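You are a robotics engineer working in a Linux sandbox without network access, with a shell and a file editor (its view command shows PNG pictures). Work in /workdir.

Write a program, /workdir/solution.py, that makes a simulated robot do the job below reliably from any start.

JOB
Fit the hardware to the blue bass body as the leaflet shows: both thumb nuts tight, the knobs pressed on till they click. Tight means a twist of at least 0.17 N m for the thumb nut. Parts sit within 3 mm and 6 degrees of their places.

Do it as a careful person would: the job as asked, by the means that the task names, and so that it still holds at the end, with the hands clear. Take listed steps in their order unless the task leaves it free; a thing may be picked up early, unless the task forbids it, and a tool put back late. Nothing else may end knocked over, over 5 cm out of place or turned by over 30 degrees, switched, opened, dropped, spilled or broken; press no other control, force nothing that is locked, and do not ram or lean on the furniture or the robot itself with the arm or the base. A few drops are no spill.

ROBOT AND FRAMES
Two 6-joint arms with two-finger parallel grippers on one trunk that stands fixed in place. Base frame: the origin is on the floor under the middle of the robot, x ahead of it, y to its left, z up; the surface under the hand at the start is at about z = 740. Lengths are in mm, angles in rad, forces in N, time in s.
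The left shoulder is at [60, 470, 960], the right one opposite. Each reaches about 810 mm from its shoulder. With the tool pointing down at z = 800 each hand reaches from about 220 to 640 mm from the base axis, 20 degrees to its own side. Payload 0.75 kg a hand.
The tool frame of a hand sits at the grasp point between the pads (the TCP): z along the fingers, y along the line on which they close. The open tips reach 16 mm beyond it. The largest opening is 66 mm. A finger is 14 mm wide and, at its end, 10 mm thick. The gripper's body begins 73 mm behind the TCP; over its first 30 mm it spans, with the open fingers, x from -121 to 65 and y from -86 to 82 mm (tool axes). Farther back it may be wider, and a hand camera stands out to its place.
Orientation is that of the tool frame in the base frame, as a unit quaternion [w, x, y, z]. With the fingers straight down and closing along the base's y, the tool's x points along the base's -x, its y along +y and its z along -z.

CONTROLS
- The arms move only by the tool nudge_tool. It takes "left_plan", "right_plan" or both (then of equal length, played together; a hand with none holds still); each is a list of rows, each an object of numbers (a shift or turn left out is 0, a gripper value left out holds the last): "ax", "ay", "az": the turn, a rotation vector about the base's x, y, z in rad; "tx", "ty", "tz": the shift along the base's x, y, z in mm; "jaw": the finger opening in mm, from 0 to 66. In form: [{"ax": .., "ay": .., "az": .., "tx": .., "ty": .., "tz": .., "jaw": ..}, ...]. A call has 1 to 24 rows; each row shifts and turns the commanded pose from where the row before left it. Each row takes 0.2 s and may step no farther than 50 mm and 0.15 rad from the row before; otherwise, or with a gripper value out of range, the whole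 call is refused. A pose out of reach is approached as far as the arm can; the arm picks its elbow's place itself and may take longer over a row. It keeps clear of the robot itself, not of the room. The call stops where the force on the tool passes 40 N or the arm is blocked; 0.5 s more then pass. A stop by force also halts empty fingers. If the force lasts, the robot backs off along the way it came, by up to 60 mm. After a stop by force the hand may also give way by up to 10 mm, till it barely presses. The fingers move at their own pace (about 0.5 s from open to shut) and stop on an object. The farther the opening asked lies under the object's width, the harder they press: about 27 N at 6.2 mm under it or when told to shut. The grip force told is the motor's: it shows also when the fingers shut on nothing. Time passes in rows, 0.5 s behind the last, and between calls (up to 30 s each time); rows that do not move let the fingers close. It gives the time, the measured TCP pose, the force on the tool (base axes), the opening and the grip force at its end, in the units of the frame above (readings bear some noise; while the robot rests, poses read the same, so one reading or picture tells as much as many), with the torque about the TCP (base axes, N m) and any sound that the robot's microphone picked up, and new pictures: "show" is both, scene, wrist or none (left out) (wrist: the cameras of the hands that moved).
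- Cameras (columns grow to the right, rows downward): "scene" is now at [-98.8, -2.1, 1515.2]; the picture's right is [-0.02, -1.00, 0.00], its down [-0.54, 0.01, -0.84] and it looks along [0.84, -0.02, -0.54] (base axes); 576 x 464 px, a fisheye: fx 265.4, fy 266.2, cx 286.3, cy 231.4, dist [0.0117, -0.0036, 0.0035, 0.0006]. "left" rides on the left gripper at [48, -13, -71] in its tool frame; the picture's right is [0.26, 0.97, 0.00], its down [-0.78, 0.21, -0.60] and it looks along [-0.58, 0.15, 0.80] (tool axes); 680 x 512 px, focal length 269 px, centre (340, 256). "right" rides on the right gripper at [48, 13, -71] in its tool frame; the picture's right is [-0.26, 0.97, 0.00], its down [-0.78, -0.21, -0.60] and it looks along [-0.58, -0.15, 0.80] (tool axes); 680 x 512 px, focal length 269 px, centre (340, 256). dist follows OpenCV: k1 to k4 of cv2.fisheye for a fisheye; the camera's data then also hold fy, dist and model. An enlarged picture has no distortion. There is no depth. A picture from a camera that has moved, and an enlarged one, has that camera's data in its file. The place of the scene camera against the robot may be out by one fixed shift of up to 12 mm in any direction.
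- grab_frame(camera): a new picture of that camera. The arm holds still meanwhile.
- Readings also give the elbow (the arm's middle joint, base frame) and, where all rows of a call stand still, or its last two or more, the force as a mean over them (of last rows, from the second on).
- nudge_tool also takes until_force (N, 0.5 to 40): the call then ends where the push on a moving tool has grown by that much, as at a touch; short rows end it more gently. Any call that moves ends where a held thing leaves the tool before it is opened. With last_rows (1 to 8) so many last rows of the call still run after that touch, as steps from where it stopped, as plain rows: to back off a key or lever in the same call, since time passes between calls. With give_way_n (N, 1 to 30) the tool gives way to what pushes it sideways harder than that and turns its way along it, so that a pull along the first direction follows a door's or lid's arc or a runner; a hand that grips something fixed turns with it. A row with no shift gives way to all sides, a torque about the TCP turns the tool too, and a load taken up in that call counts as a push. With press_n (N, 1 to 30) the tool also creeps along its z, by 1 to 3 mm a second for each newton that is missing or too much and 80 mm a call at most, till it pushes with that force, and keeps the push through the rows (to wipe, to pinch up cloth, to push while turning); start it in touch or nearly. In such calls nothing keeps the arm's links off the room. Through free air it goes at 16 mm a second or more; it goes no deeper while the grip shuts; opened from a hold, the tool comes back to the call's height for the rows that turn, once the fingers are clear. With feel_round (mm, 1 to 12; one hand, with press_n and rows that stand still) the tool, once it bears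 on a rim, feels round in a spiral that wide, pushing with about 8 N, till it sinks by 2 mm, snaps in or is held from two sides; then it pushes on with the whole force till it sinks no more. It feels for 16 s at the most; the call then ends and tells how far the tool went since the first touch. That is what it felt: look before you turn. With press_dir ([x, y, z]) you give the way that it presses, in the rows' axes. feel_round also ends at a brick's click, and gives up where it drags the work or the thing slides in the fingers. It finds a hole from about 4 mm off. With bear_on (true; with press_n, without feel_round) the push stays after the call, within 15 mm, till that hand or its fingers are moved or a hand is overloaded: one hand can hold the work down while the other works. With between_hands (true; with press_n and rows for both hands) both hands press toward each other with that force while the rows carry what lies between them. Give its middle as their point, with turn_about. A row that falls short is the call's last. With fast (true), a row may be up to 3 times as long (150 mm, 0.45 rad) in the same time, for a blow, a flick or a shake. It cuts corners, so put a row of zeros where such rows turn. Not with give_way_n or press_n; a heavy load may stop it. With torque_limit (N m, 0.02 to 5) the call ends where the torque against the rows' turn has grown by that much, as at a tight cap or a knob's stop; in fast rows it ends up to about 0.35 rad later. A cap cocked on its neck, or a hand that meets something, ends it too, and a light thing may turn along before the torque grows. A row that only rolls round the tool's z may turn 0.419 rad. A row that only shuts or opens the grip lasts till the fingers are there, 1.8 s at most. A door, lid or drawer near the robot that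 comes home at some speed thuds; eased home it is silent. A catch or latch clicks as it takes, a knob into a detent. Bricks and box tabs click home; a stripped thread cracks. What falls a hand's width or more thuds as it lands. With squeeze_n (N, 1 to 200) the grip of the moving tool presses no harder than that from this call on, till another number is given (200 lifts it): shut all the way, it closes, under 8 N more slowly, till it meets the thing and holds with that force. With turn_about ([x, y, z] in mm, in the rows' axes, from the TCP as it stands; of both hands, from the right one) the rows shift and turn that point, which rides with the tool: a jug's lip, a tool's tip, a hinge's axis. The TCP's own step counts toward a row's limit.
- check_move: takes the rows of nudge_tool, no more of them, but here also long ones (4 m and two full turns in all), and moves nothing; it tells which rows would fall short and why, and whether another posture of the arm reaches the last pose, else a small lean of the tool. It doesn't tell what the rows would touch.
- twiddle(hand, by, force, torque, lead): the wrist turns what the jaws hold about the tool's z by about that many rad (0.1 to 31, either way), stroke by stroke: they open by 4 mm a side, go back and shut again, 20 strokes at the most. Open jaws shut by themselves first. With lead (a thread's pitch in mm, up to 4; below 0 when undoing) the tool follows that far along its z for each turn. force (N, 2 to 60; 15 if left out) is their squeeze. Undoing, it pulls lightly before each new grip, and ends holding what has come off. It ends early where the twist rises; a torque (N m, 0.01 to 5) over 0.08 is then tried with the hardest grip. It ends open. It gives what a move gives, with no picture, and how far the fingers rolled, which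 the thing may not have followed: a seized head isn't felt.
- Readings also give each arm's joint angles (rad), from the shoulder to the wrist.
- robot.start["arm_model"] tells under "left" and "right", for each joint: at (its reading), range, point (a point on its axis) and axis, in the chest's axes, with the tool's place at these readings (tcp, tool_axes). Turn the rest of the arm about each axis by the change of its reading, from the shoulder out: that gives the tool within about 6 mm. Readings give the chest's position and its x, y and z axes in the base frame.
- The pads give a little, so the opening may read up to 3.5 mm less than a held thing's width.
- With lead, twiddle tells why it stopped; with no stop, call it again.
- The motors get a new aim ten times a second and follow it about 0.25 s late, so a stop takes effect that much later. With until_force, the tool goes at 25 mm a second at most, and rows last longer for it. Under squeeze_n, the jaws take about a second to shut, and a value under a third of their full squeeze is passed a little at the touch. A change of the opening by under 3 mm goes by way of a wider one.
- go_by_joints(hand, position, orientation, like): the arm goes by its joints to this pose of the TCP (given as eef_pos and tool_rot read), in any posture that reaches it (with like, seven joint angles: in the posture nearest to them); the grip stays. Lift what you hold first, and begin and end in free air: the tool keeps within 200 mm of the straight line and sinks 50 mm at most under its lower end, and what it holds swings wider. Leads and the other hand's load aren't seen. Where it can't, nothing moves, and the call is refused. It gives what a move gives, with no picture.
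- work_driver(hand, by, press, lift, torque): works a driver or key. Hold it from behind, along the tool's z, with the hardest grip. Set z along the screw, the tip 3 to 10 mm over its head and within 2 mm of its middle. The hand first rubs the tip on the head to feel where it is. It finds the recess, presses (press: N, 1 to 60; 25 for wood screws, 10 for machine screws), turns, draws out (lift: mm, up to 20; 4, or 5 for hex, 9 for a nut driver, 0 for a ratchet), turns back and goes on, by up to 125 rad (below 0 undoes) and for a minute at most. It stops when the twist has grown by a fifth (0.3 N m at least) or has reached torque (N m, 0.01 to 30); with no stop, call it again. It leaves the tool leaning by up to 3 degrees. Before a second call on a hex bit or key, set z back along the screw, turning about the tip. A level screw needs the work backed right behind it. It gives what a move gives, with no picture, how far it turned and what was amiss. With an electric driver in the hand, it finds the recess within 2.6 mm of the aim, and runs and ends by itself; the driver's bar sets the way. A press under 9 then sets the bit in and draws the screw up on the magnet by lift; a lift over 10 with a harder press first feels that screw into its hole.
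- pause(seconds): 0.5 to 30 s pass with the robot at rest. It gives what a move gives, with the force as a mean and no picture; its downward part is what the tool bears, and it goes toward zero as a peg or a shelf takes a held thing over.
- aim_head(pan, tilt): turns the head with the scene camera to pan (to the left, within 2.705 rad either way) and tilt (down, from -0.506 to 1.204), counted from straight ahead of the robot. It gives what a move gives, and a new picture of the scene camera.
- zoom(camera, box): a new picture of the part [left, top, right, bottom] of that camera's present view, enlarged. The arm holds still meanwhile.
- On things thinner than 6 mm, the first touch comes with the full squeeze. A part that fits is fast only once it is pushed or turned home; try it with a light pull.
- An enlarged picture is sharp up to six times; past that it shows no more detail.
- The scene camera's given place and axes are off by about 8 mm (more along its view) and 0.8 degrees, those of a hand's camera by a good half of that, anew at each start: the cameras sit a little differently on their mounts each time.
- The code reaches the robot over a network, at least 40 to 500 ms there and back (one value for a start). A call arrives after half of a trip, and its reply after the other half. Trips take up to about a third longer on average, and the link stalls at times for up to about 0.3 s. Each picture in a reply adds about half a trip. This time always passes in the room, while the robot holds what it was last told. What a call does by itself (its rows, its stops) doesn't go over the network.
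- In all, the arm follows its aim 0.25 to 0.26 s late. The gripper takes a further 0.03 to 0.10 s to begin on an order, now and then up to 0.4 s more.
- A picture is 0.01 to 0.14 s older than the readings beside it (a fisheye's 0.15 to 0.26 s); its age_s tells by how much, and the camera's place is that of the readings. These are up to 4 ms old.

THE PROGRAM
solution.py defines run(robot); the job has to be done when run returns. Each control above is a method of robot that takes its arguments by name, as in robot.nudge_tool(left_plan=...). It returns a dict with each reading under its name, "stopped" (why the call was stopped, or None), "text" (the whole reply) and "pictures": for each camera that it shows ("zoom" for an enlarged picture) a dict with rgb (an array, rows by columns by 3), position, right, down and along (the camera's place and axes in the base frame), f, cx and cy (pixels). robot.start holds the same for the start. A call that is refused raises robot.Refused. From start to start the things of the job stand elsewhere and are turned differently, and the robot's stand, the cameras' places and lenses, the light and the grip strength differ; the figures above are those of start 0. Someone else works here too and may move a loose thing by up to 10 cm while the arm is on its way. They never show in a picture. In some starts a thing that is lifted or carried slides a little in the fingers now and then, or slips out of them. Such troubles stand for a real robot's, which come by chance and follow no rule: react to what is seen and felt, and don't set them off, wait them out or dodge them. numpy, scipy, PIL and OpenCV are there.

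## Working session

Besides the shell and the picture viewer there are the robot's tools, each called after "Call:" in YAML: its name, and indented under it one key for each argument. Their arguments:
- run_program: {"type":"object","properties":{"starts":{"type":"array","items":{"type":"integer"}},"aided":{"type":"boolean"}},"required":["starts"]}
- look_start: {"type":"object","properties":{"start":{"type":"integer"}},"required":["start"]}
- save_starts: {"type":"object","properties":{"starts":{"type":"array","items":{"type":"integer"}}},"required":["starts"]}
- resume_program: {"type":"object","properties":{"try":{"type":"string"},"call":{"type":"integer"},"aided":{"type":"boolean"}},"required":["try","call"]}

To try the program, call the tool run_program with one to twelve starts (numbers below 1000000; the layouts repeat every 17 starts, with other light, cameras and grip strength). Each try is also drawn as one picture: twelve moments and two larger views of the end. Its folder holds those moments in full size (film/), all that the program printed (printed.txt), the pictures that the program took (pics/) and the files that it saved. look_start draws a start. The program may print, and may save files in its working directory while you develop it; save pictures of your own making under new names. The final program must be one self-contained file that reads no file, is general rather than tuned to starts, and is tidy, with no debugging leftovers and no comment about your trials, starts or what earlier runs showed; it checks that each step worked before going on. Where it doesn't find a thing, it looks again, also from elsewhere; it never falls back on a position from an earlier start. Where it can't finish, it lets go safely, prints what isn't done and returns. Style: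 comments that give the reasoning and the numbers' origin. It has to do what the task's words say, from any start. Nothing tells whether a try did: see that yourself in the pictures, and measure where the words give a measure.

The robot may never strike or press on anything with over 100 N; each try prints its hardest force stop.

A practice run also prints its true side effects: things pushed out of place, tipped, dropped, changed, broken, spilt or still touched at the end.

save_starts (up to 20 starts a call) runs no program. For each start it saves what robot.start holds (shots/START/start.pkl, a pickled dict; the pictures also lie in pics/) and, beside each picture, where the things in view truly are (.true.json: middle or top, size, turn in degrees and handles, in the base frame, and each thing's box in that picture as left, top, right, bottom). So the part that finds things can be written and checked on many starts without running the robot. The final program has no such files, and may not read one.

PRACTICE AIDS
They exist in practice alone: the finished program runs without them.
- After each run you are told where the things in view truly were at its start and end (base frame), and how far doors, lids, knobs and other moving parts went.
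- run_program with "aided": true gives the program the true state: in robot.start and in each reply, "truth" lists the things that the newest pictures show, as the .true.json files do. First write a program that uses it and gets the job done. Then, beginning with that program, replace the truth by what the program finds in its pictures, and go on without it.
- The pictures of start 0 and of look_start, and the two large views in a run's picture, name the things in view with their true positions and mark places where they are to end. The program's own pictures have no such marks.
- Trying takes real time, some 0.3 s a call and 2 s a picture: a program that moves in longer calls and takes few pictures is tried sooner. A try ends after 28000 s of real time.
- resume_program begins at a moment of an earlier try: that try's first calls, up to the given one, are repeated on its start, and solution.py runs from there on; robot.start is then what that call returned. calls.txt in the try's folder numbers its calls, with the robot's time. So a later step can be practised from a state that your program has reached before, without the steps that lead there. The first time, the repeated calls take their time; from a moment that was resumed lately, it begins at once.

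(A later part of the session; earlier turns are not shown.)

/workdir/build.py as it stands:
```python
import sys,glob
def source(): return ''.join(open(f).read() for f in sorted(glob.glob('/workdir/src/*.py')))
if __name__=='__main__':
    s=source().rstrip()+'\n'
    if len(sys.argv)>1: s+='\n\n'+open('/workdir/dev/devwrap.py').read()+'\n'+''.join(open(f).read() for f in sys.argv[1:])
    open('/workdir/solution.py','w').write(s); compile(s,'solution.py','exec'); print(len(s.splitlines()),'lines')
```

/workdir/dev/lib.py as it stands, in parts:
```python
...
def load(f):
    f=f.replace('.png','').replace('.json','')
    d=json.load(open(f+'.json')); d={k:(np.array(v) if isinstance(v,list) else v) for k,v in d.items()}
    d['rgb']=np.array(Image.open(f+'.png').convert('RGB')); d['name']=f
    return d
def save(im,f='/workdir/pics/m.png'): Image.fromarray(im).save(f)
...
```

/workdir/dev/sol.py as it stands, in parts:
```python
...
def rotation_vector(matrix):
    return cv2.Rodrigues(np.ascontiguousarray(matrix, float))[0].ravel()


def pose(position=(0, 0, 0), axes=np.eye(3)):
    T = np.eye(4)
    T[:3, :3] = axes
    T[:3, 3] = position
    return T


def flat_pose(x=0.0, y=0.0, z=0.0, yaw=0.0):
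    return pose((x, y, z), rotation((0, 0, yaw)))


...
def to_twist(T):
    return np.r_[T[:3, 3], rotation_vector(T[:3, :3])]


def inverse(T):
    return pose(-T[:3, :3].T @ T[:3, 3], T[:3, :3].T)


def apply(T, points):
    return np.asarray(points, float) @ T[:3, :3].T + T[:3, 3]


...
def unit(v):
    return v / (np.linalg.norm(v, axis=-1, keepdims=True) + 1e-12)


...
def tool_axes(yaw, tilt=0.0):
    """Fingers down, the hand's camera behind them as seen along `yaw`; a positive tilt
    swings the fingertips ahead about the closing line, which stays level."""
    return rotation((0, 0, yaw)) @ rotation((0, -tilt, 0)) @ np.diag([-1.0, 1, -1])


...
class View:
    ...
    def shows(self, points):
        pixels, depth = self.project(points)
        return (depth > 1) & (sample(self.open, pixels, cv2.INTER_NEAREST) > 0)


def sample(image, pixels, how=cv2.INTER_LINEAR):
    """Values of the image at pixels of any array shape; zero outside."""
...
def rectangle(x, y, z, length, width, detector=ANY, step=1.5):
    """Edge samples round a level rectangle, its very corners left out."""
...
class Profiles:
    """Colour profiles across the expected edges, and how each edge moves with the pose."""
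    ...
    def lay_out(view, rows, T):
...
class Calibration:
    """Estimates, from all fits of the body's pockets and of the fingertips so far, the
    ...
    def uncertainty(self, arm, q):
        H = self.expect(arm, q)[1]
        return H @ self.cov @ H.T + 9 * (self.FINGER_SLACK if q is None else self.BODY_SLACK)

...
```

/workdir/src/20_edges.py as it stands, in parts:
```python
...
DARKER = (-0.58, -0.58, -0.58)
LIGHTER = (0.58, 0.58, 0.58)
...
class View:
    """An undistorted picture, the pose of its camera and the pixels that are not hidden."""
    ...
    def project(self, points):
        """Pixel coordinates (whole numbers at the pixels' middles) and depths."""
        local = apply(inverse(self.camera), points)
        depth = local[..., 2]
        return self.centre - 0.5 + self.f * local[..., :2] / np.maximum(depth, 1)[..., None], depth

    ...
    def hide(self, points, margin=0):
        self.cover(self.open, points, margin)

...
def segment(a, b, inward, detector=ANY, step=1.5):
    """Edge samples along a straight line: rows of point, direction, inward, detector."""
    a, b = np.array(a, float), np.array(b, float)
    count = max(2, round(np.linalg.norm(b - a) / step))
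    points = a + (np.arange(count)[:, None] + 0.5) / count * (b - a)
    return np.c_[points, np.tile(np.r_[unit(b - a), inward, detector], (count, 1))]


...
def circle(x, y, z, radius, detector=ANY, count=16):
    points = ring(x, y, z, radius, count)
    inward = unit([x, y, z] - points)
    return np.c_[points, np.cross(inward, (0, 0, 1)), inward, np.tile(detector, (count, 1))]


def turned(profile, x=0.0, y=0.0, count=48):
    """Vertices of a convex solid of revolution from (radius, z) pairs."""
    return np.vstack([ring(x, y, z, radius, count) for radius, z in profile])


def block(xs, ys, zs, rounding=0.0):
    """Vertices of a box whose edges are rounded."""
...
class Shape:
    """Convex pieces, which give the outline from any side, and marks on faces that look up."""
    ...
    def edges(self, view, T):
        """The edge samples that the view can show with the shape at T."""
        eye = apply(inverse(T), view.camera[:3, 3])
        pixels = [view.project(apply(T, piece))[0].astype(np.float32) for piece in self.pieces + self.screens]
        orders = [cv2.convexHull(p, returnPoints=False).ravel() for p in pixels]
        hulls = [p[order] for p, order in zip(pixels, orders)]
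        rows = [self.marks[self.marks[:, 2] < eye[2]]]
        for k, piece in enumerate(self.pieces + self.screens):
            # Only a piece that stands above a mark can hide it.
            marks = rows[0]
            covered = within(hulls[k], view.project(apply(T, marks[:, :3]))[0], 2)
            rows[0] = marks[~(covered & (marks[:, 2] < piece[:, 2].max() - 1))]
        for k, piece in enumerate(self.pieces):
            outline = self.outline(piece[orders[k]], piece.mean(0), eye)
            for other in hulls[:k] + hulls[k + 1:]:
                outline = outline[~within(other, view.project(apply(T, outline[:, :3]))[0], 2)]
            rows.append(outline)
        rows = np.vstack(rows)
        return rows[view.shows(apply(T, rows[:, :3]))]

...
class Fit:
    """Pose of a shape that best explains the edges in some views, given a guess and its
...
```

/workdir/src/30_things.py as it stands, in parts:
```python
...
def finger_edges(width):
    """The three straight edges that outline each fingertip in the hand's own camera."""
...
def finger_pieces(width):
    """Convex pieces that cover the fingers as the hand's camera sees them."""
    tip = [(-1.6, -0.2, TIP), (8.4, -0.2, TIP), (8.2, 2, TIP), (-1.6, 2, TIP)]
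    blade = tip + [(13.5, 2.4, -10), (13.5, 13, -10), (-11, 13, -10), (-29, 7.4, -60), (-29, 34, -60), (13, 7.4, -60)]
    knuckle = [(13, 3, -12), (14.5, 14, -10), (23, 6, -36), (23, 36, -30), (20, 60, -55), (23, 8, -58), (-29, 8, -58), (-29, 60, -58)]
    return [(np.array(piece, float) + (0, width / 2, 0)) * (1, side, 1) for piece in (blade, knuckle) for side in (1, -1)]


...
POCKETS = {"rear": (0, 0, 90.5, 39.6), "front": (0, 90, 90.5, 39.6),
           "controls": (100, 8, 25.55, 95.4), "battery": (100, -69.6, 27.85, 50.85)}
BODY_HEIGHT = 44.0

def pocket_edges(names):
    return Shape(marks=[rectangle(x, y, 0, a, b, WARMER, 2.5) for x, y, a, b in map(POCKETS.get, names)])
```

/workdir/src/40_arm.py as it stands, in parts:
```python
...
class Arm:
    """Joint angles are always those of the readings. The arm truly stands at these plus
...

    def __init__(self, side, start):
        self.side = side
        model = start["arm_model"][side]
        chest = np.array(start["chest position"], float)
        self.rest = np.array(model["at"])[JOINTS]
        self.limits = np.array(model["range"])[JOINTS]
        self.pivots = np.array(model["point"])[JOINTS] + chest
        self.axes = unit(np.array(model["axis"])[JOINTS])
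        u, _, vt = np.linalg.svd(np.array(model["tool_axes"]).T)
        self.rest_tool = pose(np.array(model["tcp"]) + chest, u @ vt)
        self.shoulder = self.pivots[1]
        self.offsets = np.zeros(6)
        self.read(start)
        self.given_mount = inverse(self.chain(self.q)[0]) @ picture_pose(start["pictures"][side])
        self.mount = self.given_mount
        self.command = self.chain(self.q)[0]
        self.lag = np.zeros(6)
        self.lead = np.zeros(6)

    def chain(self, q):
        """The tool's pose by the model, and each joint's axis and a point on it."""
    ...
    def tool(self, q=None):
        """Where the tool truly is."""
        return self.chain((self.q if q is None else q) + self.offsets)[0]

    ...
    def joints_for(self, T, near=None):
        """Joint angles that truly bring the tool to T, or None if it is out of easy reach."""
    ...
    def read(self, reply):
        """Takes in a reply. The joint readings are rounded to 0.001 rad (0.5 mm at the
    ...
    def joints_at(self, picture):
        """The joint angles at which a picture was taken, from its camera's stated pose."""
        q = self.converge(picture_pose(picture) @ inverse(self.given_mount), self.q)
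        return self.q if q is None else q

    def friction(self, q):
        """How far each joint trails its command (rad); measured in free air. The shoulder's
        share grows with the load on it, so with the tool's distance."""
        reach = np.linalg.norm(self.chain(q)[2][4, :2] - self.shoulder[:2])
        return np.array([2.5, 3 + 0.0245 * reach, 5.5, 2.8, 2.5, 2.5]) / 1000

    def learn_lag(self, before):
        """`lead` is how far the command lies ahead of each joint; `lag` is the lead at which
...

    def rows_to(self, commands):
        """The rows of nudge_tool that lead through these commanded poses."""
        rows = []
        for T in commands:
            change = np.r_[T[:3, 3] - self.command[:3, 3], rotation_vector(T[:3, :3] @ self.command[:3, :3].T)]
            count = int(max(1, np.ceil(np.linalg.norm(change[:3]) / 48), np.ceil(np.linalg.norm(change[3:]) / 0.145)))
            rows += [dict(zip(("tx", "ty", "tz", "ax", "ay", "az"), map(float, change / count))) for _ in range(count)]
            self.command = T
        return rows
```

View /workdir/pics/m.png

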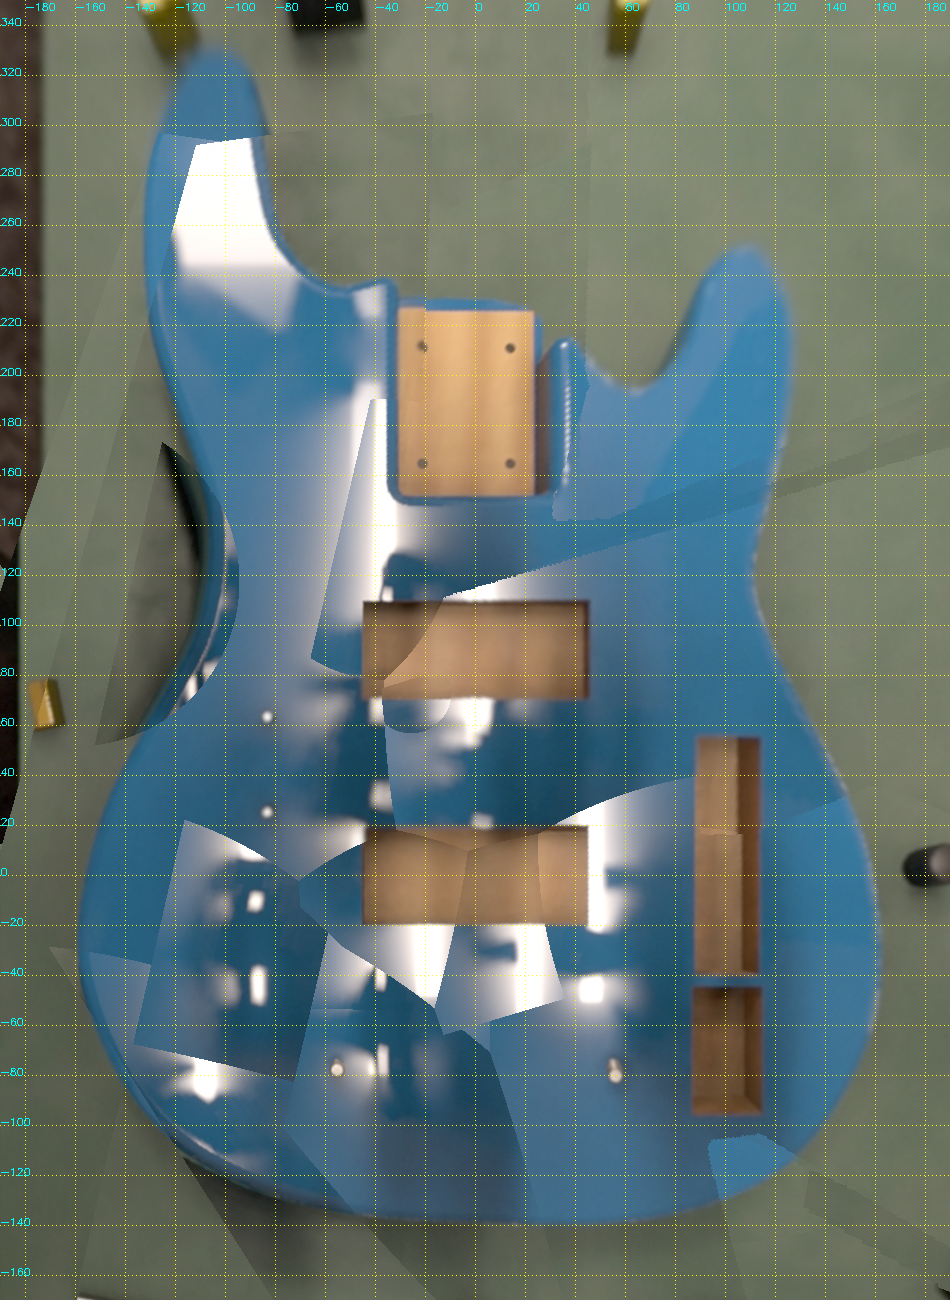

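```bash
cd /workdir/dev; cat > t8.py <<'E'
from pfit import *
V,B=pickle.load(open('views5.pkl','rb')); vs=pickle.load(open('views4b.pkl','rb'))[1::2]+[V[68],V[71],V[64]]
for name,(x,y,a,b) in POCKETS.items():
    out=[]
    for d in np.arange(8,36,.5):
        rows=rectangle(x,y,-d,a,b,ANY,2); tot=[]
        for v in vs:
            e=apply(inverse(B),v.camera[:3,3]); p=rows[:,:3]; top=p+(e-p)*(d/(e[2]+d))
            ok=(abs(top[:,0]-x)<a/2-1.5)&(abs(top[:,1]-y)<b/2-1.5)&v.shows(apply(B,p))
            if ok.sum()<3: continue
            _,px,n,_=Profiles.lay_out(v,rows[ok],B)
            tot+=list(np.linalg.norm(sample(v.smooth,px+n)-sample(v.smooth,px-n),axis=1))
        out.append((np.mean(tot),d))
    print(name,sorted(out)[::-1][:4])
E
python3 t8.py; cat > t9.py <<'E'
import json,numpy as np
T=json.load(open('../truth_all.json'))
for k,L in T.items():
    b=[t for t in L if t['name']=='bass body']; s=''
    for t in L:
        if t['name'] in('bass body','diffuser block'): continue
        x,y,_=t['centre']; d=min(np.hypot(x-60,y-470),np.hypot(x-60,y+470))
        if d>600 or d<260: s+=' %s(%d,%d,%d)d%d'%(t['name'],x,y,t['yaw'],d)
    print(k,len(L),b[0]['centre'][:2] if b else None,s)
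E
python3 t9.py
```

```text
rear [(np.float32(39.717636), np.float64(12.5)), (np.float32(38.67038), np.float64(12.0)), (np.float32(34.37078), np.float64(13.0)), (np.float32(32.039604), np.float64(11.5))]
front [(np.float32(45.21647), np.float64(12.5)), (np.float32(44.20014), np.float64(12.0)), (np.float32(38.457676), np.float64(13.0)), (np.float32(36.144024), np.float64(11.5))]
controls [(np.float32(61.941742), np.float64(19.0)), (np.float32(60.52057), np.float64(19.5)), (np.float32(46.000443), np.float64(20.0)), (np.float32(44.995235), np.float64(18.5))]
battery [(np.float32(48.94663), np.float64(19.5)), (np.float32(48.853954), np.float64(19.0)), (np.float32(37.771133), np.float64(20.0)), (np.float32(36.0787), np.float64(18.5))]
0 16 None  saddle(639,-140,98)d666 block battery(686,-520,-81)d627 thumb rest(608,119,-111)d650 thumb nut(270,-489,-87)d210 dome knob(644,-205,176)d641
1 16 [439.0, -120.0]  dome knob(646,-207,108)d642
2 16 [439.0, -120.0]  block battery(291,-494,-175)d232
3 16 [439.0, -120.0]  bridge(313,-484,-4)d253 saddle(622,-135,-88)d654 dome knob(653,-310,120)d614
4 16 [439.0, -120.0]  bridge(306,-405,-83)d254 saddle(603,202,-101)d605 dome knob(261,-563,-28)d221
5 16 [439.0, -120.0]  saddle(609,216,135)d604 dome knob(280,-528,-153)d227
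6 16 [439.0, -120.0]  saddle(640,-108,28)d683 block battery(668,-447,-145)d608 thumb rest(627,185,147)d634
7 16 [439.0, -120.0]  pickup(588,179,166)d602
8 16 [439.0, -120.0]  bridge(307,-402,-89)d256 saddle(672,207,-173)d666
9 16 [439.0, -120.0]  bridge(308,-465,-96)d248 saddle(283,338,-100)d259 dome knob(712,-405,-103)d655
10 16 [439.0, -120.0]  bridge(316,-443,139)d257 saddle(617,243,-112)d601 thumb nut(279,-588,74)d248 dome knob(726,-463,-102)d666
11 16 [439.0, -120.0]  saddle(630,84,-171)d688
12 16 [439.0, -120.0]  saddle(258,349,29)d232 saddle(645,143,-73)d670 block battery(269,-489,-83)d209 dome knob(637,-145,28)d662
13 16 [489.0, -170.0]  block battery(742,-599,-65)d694 thumb nut(288,-373,-83)d247
14 16 None  saddle(560,121,71)d609 saddle(583,61,148)d663 block battery(667,-653,-42)d633
15 16 None  saddle(630,-131,-115)d663 saddle(540,49,-21)d638 thumb rest(571,118,5)d620
16 16 [439.0, -120.0]  saddle(660,234,117)d644 dome knob(713,-432,87)d654
```

```bash
cd /workdir
cd dev; python3 - <<'E'
import pickle
L=pickle.load(open('../runs/005_start1/log.pkl','rb'))
print(L[0][2].keys())
for e in L[1:8]: print(e[0],e[1].keys(),repr(e[2]['text'])[:900]); print()
E
head -20 ../runs/005_start1/calls.txt | cut -c1-200; cat ../runs/005_start1/pics/007_zoom.json
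```

```text
dict_keys(['stopped', 'text', 'time', 'left_eef_pos', 'left_tool_rot', 'left_ft_force', 'left_wrist_torque', 'left_gripper_width', 'left_grasp_force', 'left_joint angles', 'left_elbow', 'right_eef_pos', 'right_tool_rot', 'right_ft_force', 'right_wrist_torque', 'right_gripper_width', 'right_grasp_force', 'right_joint angles', 'right_elbow', 'chest position', 'chest axes', 'head pan, tilt', 'truth', 'arm_model'])
aim_head dict_keys(['pan', 'tilt']) 'time: 1.4\nleft_eef_pos: [369.8, 193.6, 993.7]\nleft_tool_rot: [-0.005, 0.002, 1.0, 0.005]\nleft_ft_force: [1.2, -0.9, 0.6]\nleft_wrist_torque: [-0.05, 0.09, 0.02]\nleft_gripper_width: 66.1\nleft_grasp_force: 0.1\nleft_joint angles: [0.73, 0.213, 0.0, 1.515, 0.0, 1.428, 0.724]\nleft_elbow: [150.3, 386.5, 1242.5]\nright_eef_pos: [332.7, -116.1, 1023.2]\nright_tool_rot: [-0.004, -0.002, 1.0, -0.006]\nright_ft_force: [-0.2, -0.8, -0.7]\nright_wrist_torque: [0.02, -0.04, 0.0]\nright_gripper_width: 66.1\nright_grasp_force: 0.1\nright_joint angles: [0.915, 0.316, 0.0, 1.267, 0.0, 1.574, 0.909]\nright_elbow: [151.6, -354.1, 1226.2]\nchest position: [0.0, 0.2, 959.8]\nchest axes: [[1.0, 0.0, 0.0], [0.0, 1.0, 0.0], [0.0, 0.0, 1.0]]\nhead pan, tilt: [0.0, 0.798]'

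zoom dict_keys(['camera', 'box']) '3.04 times; it has an f, cx and cy of its own'

nudge_tool dict_keys(['right_plan']) "time: 5.0\nleft_eef_pos: [369.7, 193.6, 993.6]\nleft_tool_rot: [-0.005, 0.002, 1.0, 0.005]\nleft_ft_force: [-0.1, -0.9, 0.2]\nleft_wrist_torque: [0.0, 0.09, -0.05]\nleft_gripper_width: 66.1\nleft_grasp_force: 0.1\nleft_joint angles: [0.73, 0.213, 0.0, 1.517, 0.0, 1.428, 0.724]\nleft_elbow: [150.3, 386.5, 1242.5]\nright_eef_pos: [378.2, -400.6, 952.1]\nright_tool_rot: [-0.008, -0.001, 1.0, 0.003]\nright_ft_force: [7.9, 2.9, 1.0]\nright_wrist_torque: [-0.13, 0.26, 0.04]\nright_gripper_width: 66.1\nright_grasp_force: 0.1\nright_joint angles: [0.209, -0.033, 0.0, 1.979, 0.01, 1.211, 0.201]\nright_elbow: [109.4, -459.8, 1262.2]\nright joints allow a turn about the tool's z of: [2.793, -3.142]\nchest position: [0.0, 0.2, 959.8]\nchest axes: [[1.0, 0.0, 0.0], [0.0, 1.0, 0.0], [0.0, 0.0, 1.0]]\nhead pan, tilt: [0.0, 0.798]"

nudge_tool dict_keys(['right_plan']) "time: 7.5\nleft_eef_pos: [369.7, 193.6, 993.6]\nleft_tool_rot: [-0.005, 0.002, 1.0, 0.005]\nleft_ft_force: [0.8, -0.6, 0.1]\nleft_mean force: [0.88, -0.29, 0.47]\nleft_wrist_torque: [0.0, 0.08, 0.0]\nleft_gripper_width: 66.1\nleft_grasp_force: 0.0\nleft_joint angles: [0.73, 0.213, 0.0, 1.517, 0.0, 1.428, 0.724]\nleft_elbow: [150.3, 386.5, 1242.5]\nright_eef_pos: [326.9, -442.2, 830.5]\nright_tool_rot: [-0.308, 0.002, 0.951, 0.007]\nright_ft_force: [-6.4, -0.6, 0.7]\nright_mean force: [-6.4, -0.27, 0.9]\nright_wrist_torque: [0.05, -0.21, -0.07]\nright_gripper_width: 66.1\nright_grasp_force: 0.0\nright_joint angles: [0.065, 0.422, 0.0, 1.957, 0.054, 1.388, 0.04]\nright_elbow: [238.0, -459.8, 1209.4]\nright joints allow a turn about the tool's z of: [2.967, -2.967]\nchest position: [0.0, 0.2, 959.8]\nchest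 axes: [[1.0, 0.0, 0.0], [0.0, 1.0, 0.0], [0.0, 0.0, 1.0]]\nhead pan, tilt: [0.0, 0.7

grab_frame dict_keys(['camera']) 'taken'

zoom dict_keys(['camera', 'box']) '2.14 times; it has an f, cx and cy of its own'

nudge_tool dict_keys(['right_plan']) "time: 12.4\nleft_eef_pos: [369.6, 193.7, 993.5]\nleft_tool_rot: [-0.005, 0.002, 1.0, 0.005]\nleft_ft_force: [1.3, -0.8, 0.8]\nleft_mean force: [0.61, -0.34, 0.3]\nleft_wrist_torque: [0.02, 0.02, -0.02]\nleft_gripper_width: 66.1\nleft_grasp_force: 0.1\nleft_joint angles: [0.73, 0.213, 0.0, 1.517, 0.0, 1.428, 0.724]\nleft_elbow: [150.3, 386.5, 1242.5]\nright_eef_pos: [305.9, -496.2, 817.3]\nright_tool_rot: [-0.007, -0.644, 0.765, 0.016]\nright_ft_force: [5.3, -0.3, -3.3]\nright_mean force: [5.72, -0.5, -2.81]\nright_wrist_torque: [-0.03, 0.22, 0.1]\nright_gripper_width: 66.1\nright_grasp_force: 0.1\nright_joint angles: [-0.117, 0.047, 0.0, 2.45, 0.019, 0.677, -1.532]\nright_elbow: [131.4, -473.7, 1258.4]\nright joints allow a turn about the tool's z of: [4.538, -1.396]\nchest position: [0.0, 0.2, 959.8]\nchest axes: [[1.0, 0.0, 0.0], [0.0, 1.0, 0.0], [0.0, 0.0, 1.0]]\nhead pan, tilt: [0.0

1 1.4 s aim_head
2 1.9 s zoom
3 5.0 s nudge_tool
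4 7.5 s nudge_tool
5 7.8 s grab_frame
6 8.4 s zoom
7 12.4 s nudge_tool
8 12.8 s grab_frame
9 13.4 s zoom
10 19.2 s nudge_tool
11 21.1 s nudge_tool
12 21.5 s grab_frame
13 22.0 s zoom
14 26.5 s nudge_tool
15 26.9 s grab_frame
16 27.4 s zoom
17 30.3 s nudge_tool
18 30.6 s grab_frame
19 31.2 s zoom
20 35.0 s nudge_tool
{"position": [329.1, -430.9, 917.3], "right": [0.217, 0.9663, -0.1383], "down": [0.9762, -0.2153, 0.0275], "along": [-0.0032, -0.1409, -0.99], "f": 576.1, "cx": 332.5, "cy": 257.1, "age_s": 0.118}
```

```bash
cd /workdir; cat runs/005_start1/pics/006_right.json; echo; cat runs/005_start1/pics/002_zoom.json; echo; cat runs/005_start1/pics/001_scene.json; echo; python3 - <<'E'
import pickle
for r in ('004_start1','007_start1','005_start1'):
    L=pickle.load(open(f'runs/{r}/log.pkl','rb'))
    for e in L[1:]:
        if e[0]=='zoom': print(r,e[1],{k:(v if k in('f','cx','cy') else v.round(3)) for k,v in e[3]['zoom'].items() if k in('f','cx','cy','along')})
E
cat runs/007_start1/solution.py | tail -50
```

```text
{"position": [329.0, -430.9, 917.3], "right": [0.217, 0.9663, -0.1383], "down": [0.9762, -0.2153, 0.0274], "along": [-0.0033, -0.1409, -0.99], "f": 268.9, "cx": 340.0, "cy": 256.0, "age_s": 0.115}
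{"position": [-110.6, -0.1, 1492.0], "right": [-0.0007, -1.0, 0.0], "down": [-0.7159, 0.0005, -0.6982], "along": [0.6982, -0.0005, -0.7159], "f": 806.3, "cx": 184.0, "cy": 432.9, "age_s": 0.18}
{"position": [-110.6, -0.1, 1492.0], "right": [-0.0008, -1.0, 0.0], "down": [-0.7159, 0.0005, -0.6982], "along": [0.6982, -0.0005, -0.7159], "f": 265.4, "cx": 286.3, "cy": 231.4, "fy": 266.2, "dist": [0.0117, -0.0036, 0.0035, 0.0006], "model": "fisheye", "age_s": 0.164}
004_start1 {'camera': 'right', 'box': [170, 60, 510, 316]} {'along': array([ 0.27 , -0.153, -0.951]), 'f': 537.8, 'cx': 340.0, 'cy': 392.0}
004_start1 {'camera': 'right', 'box': [170, 60, 510, 316]} {'along': array([-0.004, -0.153, -0.988]), 'f': 537.8, 'cx': 340.0, 'cy': 392.0}
004_start1 {'camera': 'right', 'box': [170, 60, 510, 316]} {'along': array([ 0.566, -0.152, -0.81 ]), 'f': 537.8, 'cx': 340.0, 'cy': 392.0}
004_start1 {'camera': 'right', 'box': [170, 60, 510, 316]} {'along': array([ 0.572, -0.149, -0.806]), 'f': 537.8, 'cx': 340.0, 'cy': 392.0}
004_start1 {'camera': 'right', 'box': [170, 60, 510, 316]} {'along': array([ 0.43 , -0.151, -0.89 ]), 'f': 537.8, 'cx': 340.0, 'cy': 392.0}
004_start1 {'camera': 'right', 'box': [170, 60, 510, 316]} {'along': array([ 0.391,  0.416, -0.821]), 'f': 537.8, 'cx': 340.0, 'cy': 392.0}
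004_start1 {'camera': 'right', 'box': [170, 60, 510, 316]} {'along': array([ 0.151, -0.594, -0.79 ]), 'f': 537.8, 'cx': 340.0, 'cy': 392.0}
004_start1 {'camera': 'right', 'box': [170, 60, 510, 316]} {'along': array([-0.182,  0.568, -0.803]), 'f': 537.8, 'cx': 340.0, 'cy': 392.0}
004_start1 {'camera': 'right', 'box': [170, 60, 510, 316]} {'along': array([ 0.575, -0.152, -0.804]), 'f': 537.8, 'cx': 340.0, 'cy': 392.0}
004_start1 {'camera': 'right', 'box': [170, 60, 510, 316]} {'along': array([ 0.566, -0.161, -0.808]), 'f': 537.8, 'cx': 340.0, 'cy': 392.0}
004_start1 {'camera': 'right', 'box': [170, 60, 510, 316]} {'along': array([ 0.854, -0.155, -0.497]), 'f': 537.8, 'cx': 340.0, 'cy': 392.0}
004_start1 {'camera': 'right', 'box': [170, 60, 510, 316]} {'along': array([ 0.592,  0.4  , -0.7  ]), 'f': 537.8, 'cx': 340.0, 'cy': 392.0}
004_start1 {'camera': 'right', 'box': [170, 60, 510, 316]} {'along': array([ 0.578, -0.145, -0.803]), 'f': 537.8, 'cx': 340.0, 'cy': 392.0}
007_start1 {'camera': 'right', 'box': [220, 130, 460, 311]} {'along': array([ 0.581, -0.152, -0.8  ]), 'f': 760.7, 'cx': 340.0, 'cy': 356.4}
007_start1 {'camera': 'right', 'box': [220, 130, 460, 311]} {'along': array([ 0.58 , -0.152, -0.8  ]), 'f': 760.7, 'cx': 340.0, 'cy': 356.4}
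007_start1 {'camera': 'right', 'box': [220, 130, 460, 311]} {'along': array([ 0.58 , -0.147, -0.801]), 'f': 760.7, 'cx': 340.0, 'cy': 356.4}
007_start1 {'camera': 'right', 'box': [220, 130, 460, 311]} {'along': array([ 0.58 , -0.147, -0.801]), 'f': 760.7, 'cx': 340.0, 'cy': 356.4}
007_start1 {'camera': 'right', 'box': [220, 130, 460, 311]} {'along': array([ 0.579, -0.148, -0.802]), 'f': 760.7, 'cx': 340.0, 'cy': 356.4}
007_start1 {'camera': 'left', 'box': [220, 130, 460, 311]} {'along': array([ 0.576,  0.153, -0.803]), 'f': 760.7, 'cx': 340.0, 'cy': 356.4}
007_start1 {'camera': 'left', 'box': [220, 130, 460, 311]} {'along': array([ 0.576,  0.153, -0.803]), 'f': 760.7, 'cx': 340.0, 'cy': 356.4}
007_start1 {'camera': 'left', 'box': [220, 130, 460, 311]} {'along': array([ 0.577,  0.153, -0.802]), 'f': 760.7, 'cx': 340.0, 'cy': 356.4}
007_start1 {'camera': 'left', 'box': [220, 130, 460, 311]} {'along': array([ 0.578,  0.152, -0.802]), 'f': 760.7, 'cx': 340.0, 'cy': 356.4}
007_start1 {'camera': 'left', 'box': [220, 130, 460, 311]} {'along': array([ 0.578,  0.152, -0.802]), 'f': 760.7, 'cx': 340.0, 'cy': 356.4}
005_start1 {'camera': 'scene', 'box': [230, 120, 400, 260]} {'along': array([ 0.698, -0.   , -0.716]), 'f': 806.3, 'cx': 184.0, 'cy': 432.9}
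005_start1 {'camera': 'right', 'box': [185, 136, 502, 375]} {'along': array([-0.003, -0.141, -0.99 ]), 'f': 576.1, 'cx': 332.5, 'cy': 257.1}
005_start1 {'camera': 'right', 'box': [172, 127, 488, 365]} {'along': array([ 0.224,  0.554, -0.802]), 'f': 578.5, 'cx': 361.5, 'cy': 277.5}
005_start1 {'camera': 'right', 'box': [187, 115, 503, 353]} {'along': array([-0.252, -0.556, -0.792]), 'f': 578.5, 'cx': 329.2, 'cy': 303.3}
005_start1 {'camera': 'right', 'box': [183, 128, 499, 367]} {'along': array([ 0.571, -0.145, -0.808]), 'f': 576.1, 'cx': 337.9, 'cy': 274.2}
005_start1 {'camera': 'right', 'box': [227, 185, 425, 334]} {'along': array([-0.008, -0.145, -0.989]), 'f': 923.5, 'cx': 388.1, 'cy': 244.0}
005_start1 {'camera': 'right', 'box': [222, 139, 420, 288]} {'along': array([ 0.321,  0.51 , -0.798]), 'f': 923.5, 'cx': 405.3, 'cy': 402.0}
005_start1 {'camera': 'right', 'box': [242, 180, 439, 329]} {'along': array([ 0.09 , -0.592, -0.8  ]), 'f': 924.0, 'cx': 338.3, 'cy': 261.2}
005_start1 {'camera': 'right', 'box': [273, 201, 416, 309]} {'along': array([-0.005, -0.138, -0.99 ]), 'f': 1274.8, 'cx': 318.7, 'cy': 260.7}
005_start1 {'camera': 'right', 'box': [270, 201, 413, 309]} {'along': array([ 0.698, -0.136, -0.703]), 'f': 1274.8, 'cx': 332.9, 'cy': 260.7}
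005_start1 {'camera': 'right', 'box': [273, 200, 416, 308]} {'along': array([-0.006, -0.144, -0.99 ]), 'f': 1274.8, 'cx': 318.7, 'cy': 265.5}
005_start1 {'camera': 'right', 'box': [275, 200, 418, 308]} {'along': array([ 0.698, -0.144, -0.702]), 'f': 1274.8, 'cx': 309.2, 'cy': 265.5}
005_start1 {'camera': 'right', 'box': [170, 128, 510, 383]} {'along': array([ 0.186, -0.138, -0.973]), 'f': 537.8, 'cx': 340.0, 'cy': 257.0}
005_start1 {'camera': 'right', 'box': [170, 127, 510, 383]} {'along': array([ 0.755, -0.136, -0.642]), 'f': 537.8, 'cx': 340.0, 'cy': 258.0}
005_start1 {'camera': 'right', 'box': [161, 118, 500, 374]} {'along': array([ 0.371,  0.625, -0.687]), 'f': 537.8, 'cx': 359.0, 'cy': 276.0}
005_start1 {'camera': 'right', 'box': [259, 178, 424, 302]} {'along': array([ 0.581, -0.145, -0.801]), 'f': 1108.2, 'cx': 333.8, 'cy': 321.9}
005_start1 {'camera': 'right', 'box': [248, 167, 455, 323]} {'along': array([ 0.578, -0.15 , -0.802]), 'f': 882.6, 'cx': 302.3, 'cy': 292.1}
005_start1 {'camera': 'right', 'box': [173, 121, 521, 383]} {'along': array([ 0.192, -0.151, -0.97 ]), 'f': 525.5, 'cx': 326.3, 'cy': 263.8}
005_start1 {'camera': 'right', 'box': [175, 135, 523, 397]} {'along': array([ 0.567, -0.153, -0.809]), 'f': 525.5, 'cx': 322.4, 'cy': 236.5}
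005_start1 {'camera': 'left', 'box': [271, 197, 415, 305]} {'along': array([ 0.268,  0.154, -0.951]), 'f': 1269.9, 'cx': 325.8, 'cy': 279.6}
005_start1 {'camera': 'left', 'box': [258, 216, 401, 324]} {'along': array([ 0.694,  0.159, -0.702]), 'f': 1274.8, 'cx': 389.8, 'cy': 189.6}
005_start1 {'camera': 'left', 'box': [278, 195, 421, 303]} {'along': array([ 0.231, -0.549, -0.803]), 'f': 1274.8, 'cx': 295.0, 'cy': 289.2}
005_start1 {'camera': 'left', 'box': [232, 175, 445, 335]} {'along': array([-0.013,  0.158, -0.987]), 'f': 858.5, 'cx': 344.8, 'cy': 259.2}
005_start1 {'camera': 'left', 'box': [231, 172, 444, 332]} {'along': array([ 0.706,  0.153, -0.692]), 'f': 858.5, 'cx': 348.0, 'cy': 268.8}
005_start1 {'camera': 'left', 'box': [261, 189, 422, 310]} {'along': array([ 0.187,  0.144, -0.972]), 'f': 1135.8, 'cx': 333.7, 'cy': 283.5}
005_start1 {'camera': 'left', 'box': [272, 196, 434, 317]} {'along': array([ 0.31 , -0.499, -0.809]), 'f': 1128.8, 'cx': 285.4, 'cy': 253.9}
005_start1 {'camera': 'scene', 'box': [140, 120, 440, 340]} {'along': array([ 0.698, -0.   , -0.716]), 'f': 425.8, 'cx': 278.9, 'cy': 290.8}
import sys; sys.path.insert(0,'/workdir/dev')
from explore import *
from kin0 import *
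def run(robot):
    b=Bot(robot); rng=np.random.default_rng(0)
    for h,P in (('right',(420,-250,900)),('left',(420,200,930))):
        b.move(h,P,tool(0,0)); b.tag='fingers'
        for jaw in (66,45,25,10,0):
            b.move(h,P,jaw=jaw,hold=3)
            b.call('grab_frame',camera=h); b.call('zoom',camera=h,box=[220,130,460,311])
        b.move(h,P,jaw=40)
    h='right'; K=Kin(robot.start['arm_model'][h],np.array([0,0,960.]))
    for P,yaw,pitch in (((440,-280,880),0,0),((440,-120,880),0,0),((340,-420,860),60,0),((640,-400,880),0,25)):
        b.tag='go'; b.move(h,P,tool(yaw,pitch)); q0=K.ik(*b.cmd[h],np.array(b.last[h+'_joint angles'])[J]); q=q0.copy()
        b.tag='step'
        for i in range(30):
            s=rng.choice([-1,1],6); s=np.where(abs(q-q0)>.03,-np.sign(q-q0),s)
            q=q+s*rng.uniform(0,1,6)*[.02,.05,.04,.03,.03,.03]
            p,R=K.fk(q); b.move(h,p,R,step=rng.choice([3,30]))
    b.save()
```

```bash
cd /workdir; python3 - <<'E'
s=open('src/20_edges.py').read()
s=s.replace("rows = [self.marks[self.marks[:, 2] < eye[2]]]","rows = [self.marks[self.marks[:, 2] < eye[2]] if self.pieces else self.marks]")
open('src/20_edges.py','w').write(s)
s=open('src/30_things.py').read()
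s=s.replace("BODY_HEIGHT = 44.0","BODY_HEIGHT = 42.0")
s+='''
BODY_OUTLINE = np.array([
    (0, -140), (50, -140), (100, -131), (135, -105), (155, -70), (162, -30), (158, 5), (140, 50), (118, 92),
    (111, 122), (118, 165), (127, 208), (122, 240), (108, 252), (94, 240), (82, 206), (65, 194), (48, 202),
    (36, 214), (30, 230), (-32, 237), (-55, 234), (-73, 244), (-83, 268), (-86, 305), (-94, 327), (-106, 332),
    (-120, 320), (-131, 280), (-131, 222), (-114, 165), (-107, 130), (-114, 92), (-140, 42), (-156, 5),
    (-160, -25), (-152, -65), (-128, -103), (-90, -127), (-50, -137)], float)
NECK_POCKET = (0, 192, 64, 80)
STUDS = [(-55, -76), (55, -76)]
PINS = [(-82, 27), (-82, 63)]

BRIDGE = Shape(
    [block((-68, 68), (-31.6, 24.4), (0, 4), 0.5), block((-39, 39), (-31.6, -27.6), (3, 15), 0.7)],
    [circle(x, 0, 4, 3.8, count=20) for x in (-55, 55)]
    + [segment((-38, y, 7), (38, y, 7), (0, 1, 0), step=3) for y in (-14.5, -11.7, 11.7, 14.5)]
    + [segment((x + d, -10, 7), (x + d, 10, 7), (1, 0, 0), step=3) for x in (-38, -19, 0, 19, 38) for d in (-1, 1)])
NUT = Shape([turned([(12, 4.4), (12, 14), (11, 15)])], [circle(0, 0, 15, 3.3, DARKER)], 1.0)
SADDLE = Shape([block((-11, 11), (-7.5, 7.5), (0, 15), 1)],
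               [segment((-9, y, 15), (9, y, 15), (0, -y, 0), DARKER, 1) for y in (-1, 1)], 1.0)
PICKUP = Shape([block((-44.5, 44.5), (-19, 19), (0, 25), 3)],
               [circle(x, y, 25, 3.67, LIGHTER, 12) for x in (-28.5, -9.5, 9.5, 28.5) for y in (-8, 8)], 2.0)
REST = Shape([block((-30, 30), (-8, 8), (0, 15), 0.4)], [circle(x, 0, 15, 3, DARKER) for x in (-18, 18)])
BATTERY = Shape([block((-24.2, 21.2), (-13, 13), (0, 17), 1.5)],
                [segment((9, -11, 17), (9, 11, 17), (1, 0, 0), LIGHTER, 1)])
PLATE = Shape([np.vstack([turned([(19.8, 13.5), (19.8, 16)], x) for x in (-35, 95)])]
              + [turned([(3, 18.5), (3, 30.2), (2.2, 31)], x, count=16) for x in (-35, 0, 35)])
KNOB = Shape([turned([(9.85, 0), (9.85, 15), (8.45, 17.3), (5.5, 18.5), (0, 19)])], step=0.8)
'''
open('src/30_things.py','w').write(s)
s=open('src/40_arm.py').read()
s=s.replace('''    def rows_to(self''','''    def command_for(self, q, before):
        """The commanded pose that makes the joints go from `before` to q."""
        way = np.clip((q - before) / 0.001, -1, 1)
        return self.chain(q + self.lag + way * self.friction(q))[0]

    def correction(self, T, point, tolerance):
        """Joint angles that bring a point of the tool nearer to where it is at T. A joint
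        that is set going stops a little at random, so only those are used that gain more
        than they scatter: for the last fraction of a millimetre, those of the wrist."""
        now, axes, pivots = self.chain(self.q + self.offsets)
        J = np.vstack([np.cross(axes, apply(now, point) - pivots).T, axes.T]) / tolerance[:, None]
        error = self.error(T, point) / tolerance
        best = (np.inf, None)
        for choice in range(64):
            used = choice >> np.arange(6) & 1
            step = np.linalg.solve((J * used).T @ (J * used) + 0.01 * np.eye(6), (J * used).T @ error)
            cost = np.sum((error - J @ step) ** 2) + np.sum((J * used * self.SCATTER) ** 2)
            best = min(best, (cost, choice, step))
        return self.q + best[2]

    def error(self, T, point):
        """What a point of the tool, and its turn, still lack of the pose T (base axes)."""
        now = self.tool()
        return np.r_[apply(T, point) - apply(now, point), rotation_vector(T[:3, :3] @ now[:3, :3].T)]

    def rows_to(self''')
s=s.replace('''    def __init__(self, side, start):
        self.side = side
''','''    SCATTER = np.array([0.6, 2.0, 1.2, 0.6, 0.6, 0.6]) / 1000

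    def __init__(self, side, start):
        self.side = side
''')
open('src/40_arm.py','w').write(s)
E
cat > src/60_rig.py <<'E'


# ---------------------------------------------------------------------------
# The robot: moving, gripping and looking
# ---------------------------------------------------------------------------

OPEN = 66.0
TCP = np.zeros(3)


def tolerance(across, along, degrees):
    return np.r_[across, across, along, np.radians([degrees] * 3)]


class Rig:
    def __init__(self, robot):
        self.robot = robot
        self.left, self.right = self.arms = [Arm(side, robot.start) for side in ("left", "right")]

    def call(self, control, **arguments):
        reply = getattr(self.robot, control)(**arguments)
        if "left_eef_pos" in reply:
            for arm in self.arms:
                arm.read(reply)
        return reply

    def play(self, arm, rows, **options):
        for k in range(0, len(rows), 24):
            reply = self.call("nudge_tool", **{arm.side + "_plan": rows[k:k + 24]}, **options)
        return reply

    def follow(self, arm, path, jaw=None, learn=True):
        """Moves through a list of joint angles."""
        commands, before = [], arm.q
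        for q in path:
            count = int(abs(q - before).max() / 0.11) + 1
            commands += [arm.command_for(before + (q - before) * (k + 1) / count, before) for k in range(count)]
            last, before = before, q
        rows = arm.rows_to(commands)
        if jaw is not None:
            rows[0]["jaw"] = float(jaw)
        reply = self.play(arm, rows)
        if learn:
            arm.learn_lag(last)
        return reply

    def settle(self, arm, T, within, point=TCP):
        for _ in range(10):
            if (abs(arm.error(T, point)) < within).all():
                return True
            self.follow(arm, [arm.correction(T, point, within)])
        return False

    def set_jaw(self, arm, width, **options):
        return self.play(arm, [{"jaw": float(width)}, {}, {}], **options)

    def look(self, arm, points=None, margin=8):
        """A view from the hand's camera, enlarged round the points if there are any."""
        if points is None:
            picture = self.call("grab_frame", camera=arm.side)["pictures"][arm.side]
        else:
            whole = View(self.robot.start["pictures"][arm.side], arm.tool() @ arm.mount)
            pixels, depth = whole.project(points)
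            full = np.array(whole.open.shape[::-1], float)
            low, high = np.clip(pixels.min(0), 0, full), np.clip(pixels.max(0), 0, full)
            size = full * np.clip(((high - low + 2 * margin * whole.f / depth.mean()) / full).max(), 1 / 6, 0.95)
            corner = np.clip((low + high - size) / 2, 0, full - size)
            box = [int(v) for v in np.r_[corner, corner + size]]
            picture = self.call("zoom", camera=arm.side, box=box)["pictures"]["zoom"]
        q = arm.joints_at(picture)
        view = View(picture, arm.tool(q) @ arm.mount)
        view.q = q
        return view

    @staticmethod
    def hide_fingers(arm, view):
        for piece in finger_pieces(arm.width):
            view.hide(apply(arm.tool(view.q), piece), 2 + 0.003 * view.f)
        return view
E
cat > dev/devwrap.py <<'E'
import pickle as _pickle, time as _time, traceback as _tb, os as _os
np.set_printoptions(precision=2,suppress=True,linewidth=200)
_LOG=open('notes.txt','w')
class Tap:
    calls=[]
    def __init__(s,robot):
        s._r=robot; s.start=robot.start; s.Refused=robot.Refused
        Tap.calls=[('start',{},s._strip(robot.start))]; Tap.t0=_time.time()
    @staticmethod
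    def _strip(r):
        r=dict(r); r['pictures']={c:{k:v for k,v in p.items() if k!='rgb'} for c,p in r.get('pictures',{}).items()}; return r
    def __getattr__(s,name):
        def f(**kw):
            r=getattr(s._r,name)(**kw); Tap.calls.append((name,kw,s._strip(r)))
            extra=[l for l in r['text'].split('\n') if not l.startswith(('left','right','time','chest','head','taken','truth')) and 'of its own' not in l]
            if extra or r.get('stopped'): note('   !',name,r.get('stopped'),extra)
            return r
        return f
def note(*a): print('[%d]'%(len(Tap.calls)-1),*a,file=_LOG,flush=True)
def tw(T):
    t=to_twist(T); return np.r_[t[:3],np.degrees(t[3:])]
def deg6(t): return np.r_[t[:3],np.degrees(t[3:])]
def dump():
    if not getattr(Tap,'offline',0): _pickle.dump(Tap.calls,open('log.pkl','wb'))
def guarded(main):
    def run(robot):
        try: main(Tap(robot))
        except Exception: note(_tb.format_exc()); print(_tb.format_exc()[-600:])
        finally: note('real %.0f s'%(_time.time()-Tap.t0)); dump()
    return run
def draw(fit,views,tag):
    from PIL import Image
    _os.makedirs('fits',exist_ok=True)
    for k,v in enumerate(views):
        im=(255*(v.rgb/255.)**.7).astype(np.uint8); im[v.open==0]=(im[v.open==0]*.7+[30,0,30]).astype(np.uint8)
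        if hasattr(fit,'matched'):
            p=fit.profiles
            for u,m,w in zip(p.pixels,fit.matched,p.view_of):
                if w==k: cv2.circle(im,tuple((u*16).round().astype(int)),18,(0,255,0) if m else (255,0,0),-1,cv2.LINE_AA,4)
        Image.fromarray(im).save('fits/%04d_%s%s.jpg'%(len(Tap.calls)-1,tag,k or ''),quality=85)
E
cat > dev/x1.py <<'E'
GAZE=unit(np.array([-.2,0,1]))
def aimed(arm,target,dist,yaw,tilt):
    R=tool_axes(np.radians(yaw),np.radians(tilt))
    return pose(np.array(target)-R@(GAZE*dist+arm.mount[:3,3]),R)
def go(rig,arm,T,jaw=None):
    q=arm.joints_for(T)
    if q is None: note('unreachable',T[:3,3]); return False
    rig.follow(arm,[q],jaw); return True
def calib(rig,C,arm,views):
    for jaw in (66,30):
        if jaw!=66: rig.set_jaw(arm,jaw)
        v=rig.look(arm,apply(arm.tool(),finger_edges(arm.width).marks[:,:3]),6); v.camera=arm.mount
        f=Fit([v],finger_edges(arm.width),np.eye(4),C.uncertainty(arm,None)); draw(f,[v],'finger'); C.add(arm,None,v.camera,f)
        note('finger',f.support,tw(f.T))
    for tgt,dist,yaw,tilt in views:
        if not go(rig,arm,aimed(arm,apply(C.body,(*tgt,0)),dist,yaw,tilt),66): continue
        S=pocket_edges(POCKETS)
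        v=rig.hide_fingers(arm,rig.look(arm,apply(C.body,S.marks[:,:3]),15))
        f=Fit([v],S,C.body,C.uncertainty(arm,v.q)); draw(f,[v],'body')
        note('body',round(f.support,2),f.count,tw(inverse(C.body)@f.T))
        if f.support>.6: C.add(arm,v.q,v.camera,f)
    note('offsets',np.degrees(arm.offsets),tw(inverse(arm.given_mount)@arm.mount),C.body[:3,3])
def main(robot):
    rig=Rig(robot); R=rig.right; L=rig.left
    rig.call('aim_head',pan=0,tilt=.85); rig.call('zoom',camera='scene',box=[110,90,470,380])
    C=Calibration(rig.arms,flat_pose(438,-210,782))
    calib(rig,C,R,[((30,20),260,0,0),((30,0),200,70,5),((30,30),200,-60,10),((30,0),220,10,28),((20,0),200,0,-20),((20,0),220,150,-15),((20,40),220,40,25)])
    # hand model
    for yaw,tilt in((0,0),(90,0),(45,0),(170,0),(-80,0),(0,50),(90,50)):
        go(rig,R,pose((400,-200,1000),tool_axes(np.radians(yaw),np.radians(tilt))))
        rig.call('zoom',camera='scene',box=[270,80,440,240]); note('hand',yaw,tilt); Tap.calls[-1][2]['tool']=R.tool(); Tap.calls[-1][2]['q']=R.q
    rng=np.random.default_rng(1)
    for P,yaw in(((383,-286),0),((493,-286),90),((438,-120),90),((538,-200),0),((356,-165),0)):
        T=pose((*P,880),tool_axes(np.radians(yaw))); go(rig,R,T); note('first',deg6(R.error(T,TCP)))
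        for z in (860,835,830,825,820):
            T=pose((*P,z),tool_axes(np.radians(yaw))); go(rig,R,T); note(z,'down',deg6(R.error(T,TCP)),R.lag*1000)
            w=tolerance(.25,1.2,.5)
            if z in(860,830):
                for k in range(8):
                    if (abs(R.error(T,TCP))<w).all(): break
                    q0=R.q; q=R.correction(T,TCP,w); rig.follow(R,[q]); note('   corr',(q-q0)*1000,(R.q-q0)*1000,deg6(R.error(T,TCP)))
        go(rig,R,pose((*P,880),tool_axes(np.radians(yaw))))
    go(rig,R,pose((300,-450,980),tool_axes(0)))
    calib(rig,C,L,[((0,90),300,-60,25),((0,90),280,-30,35),((0,90),280,-100,30),((0,60),320,-55,40),((0,90),300,110,-25)])
run=guarded(main)
E
python3 build.py dev/x1.py
```

```text
821 lines
```

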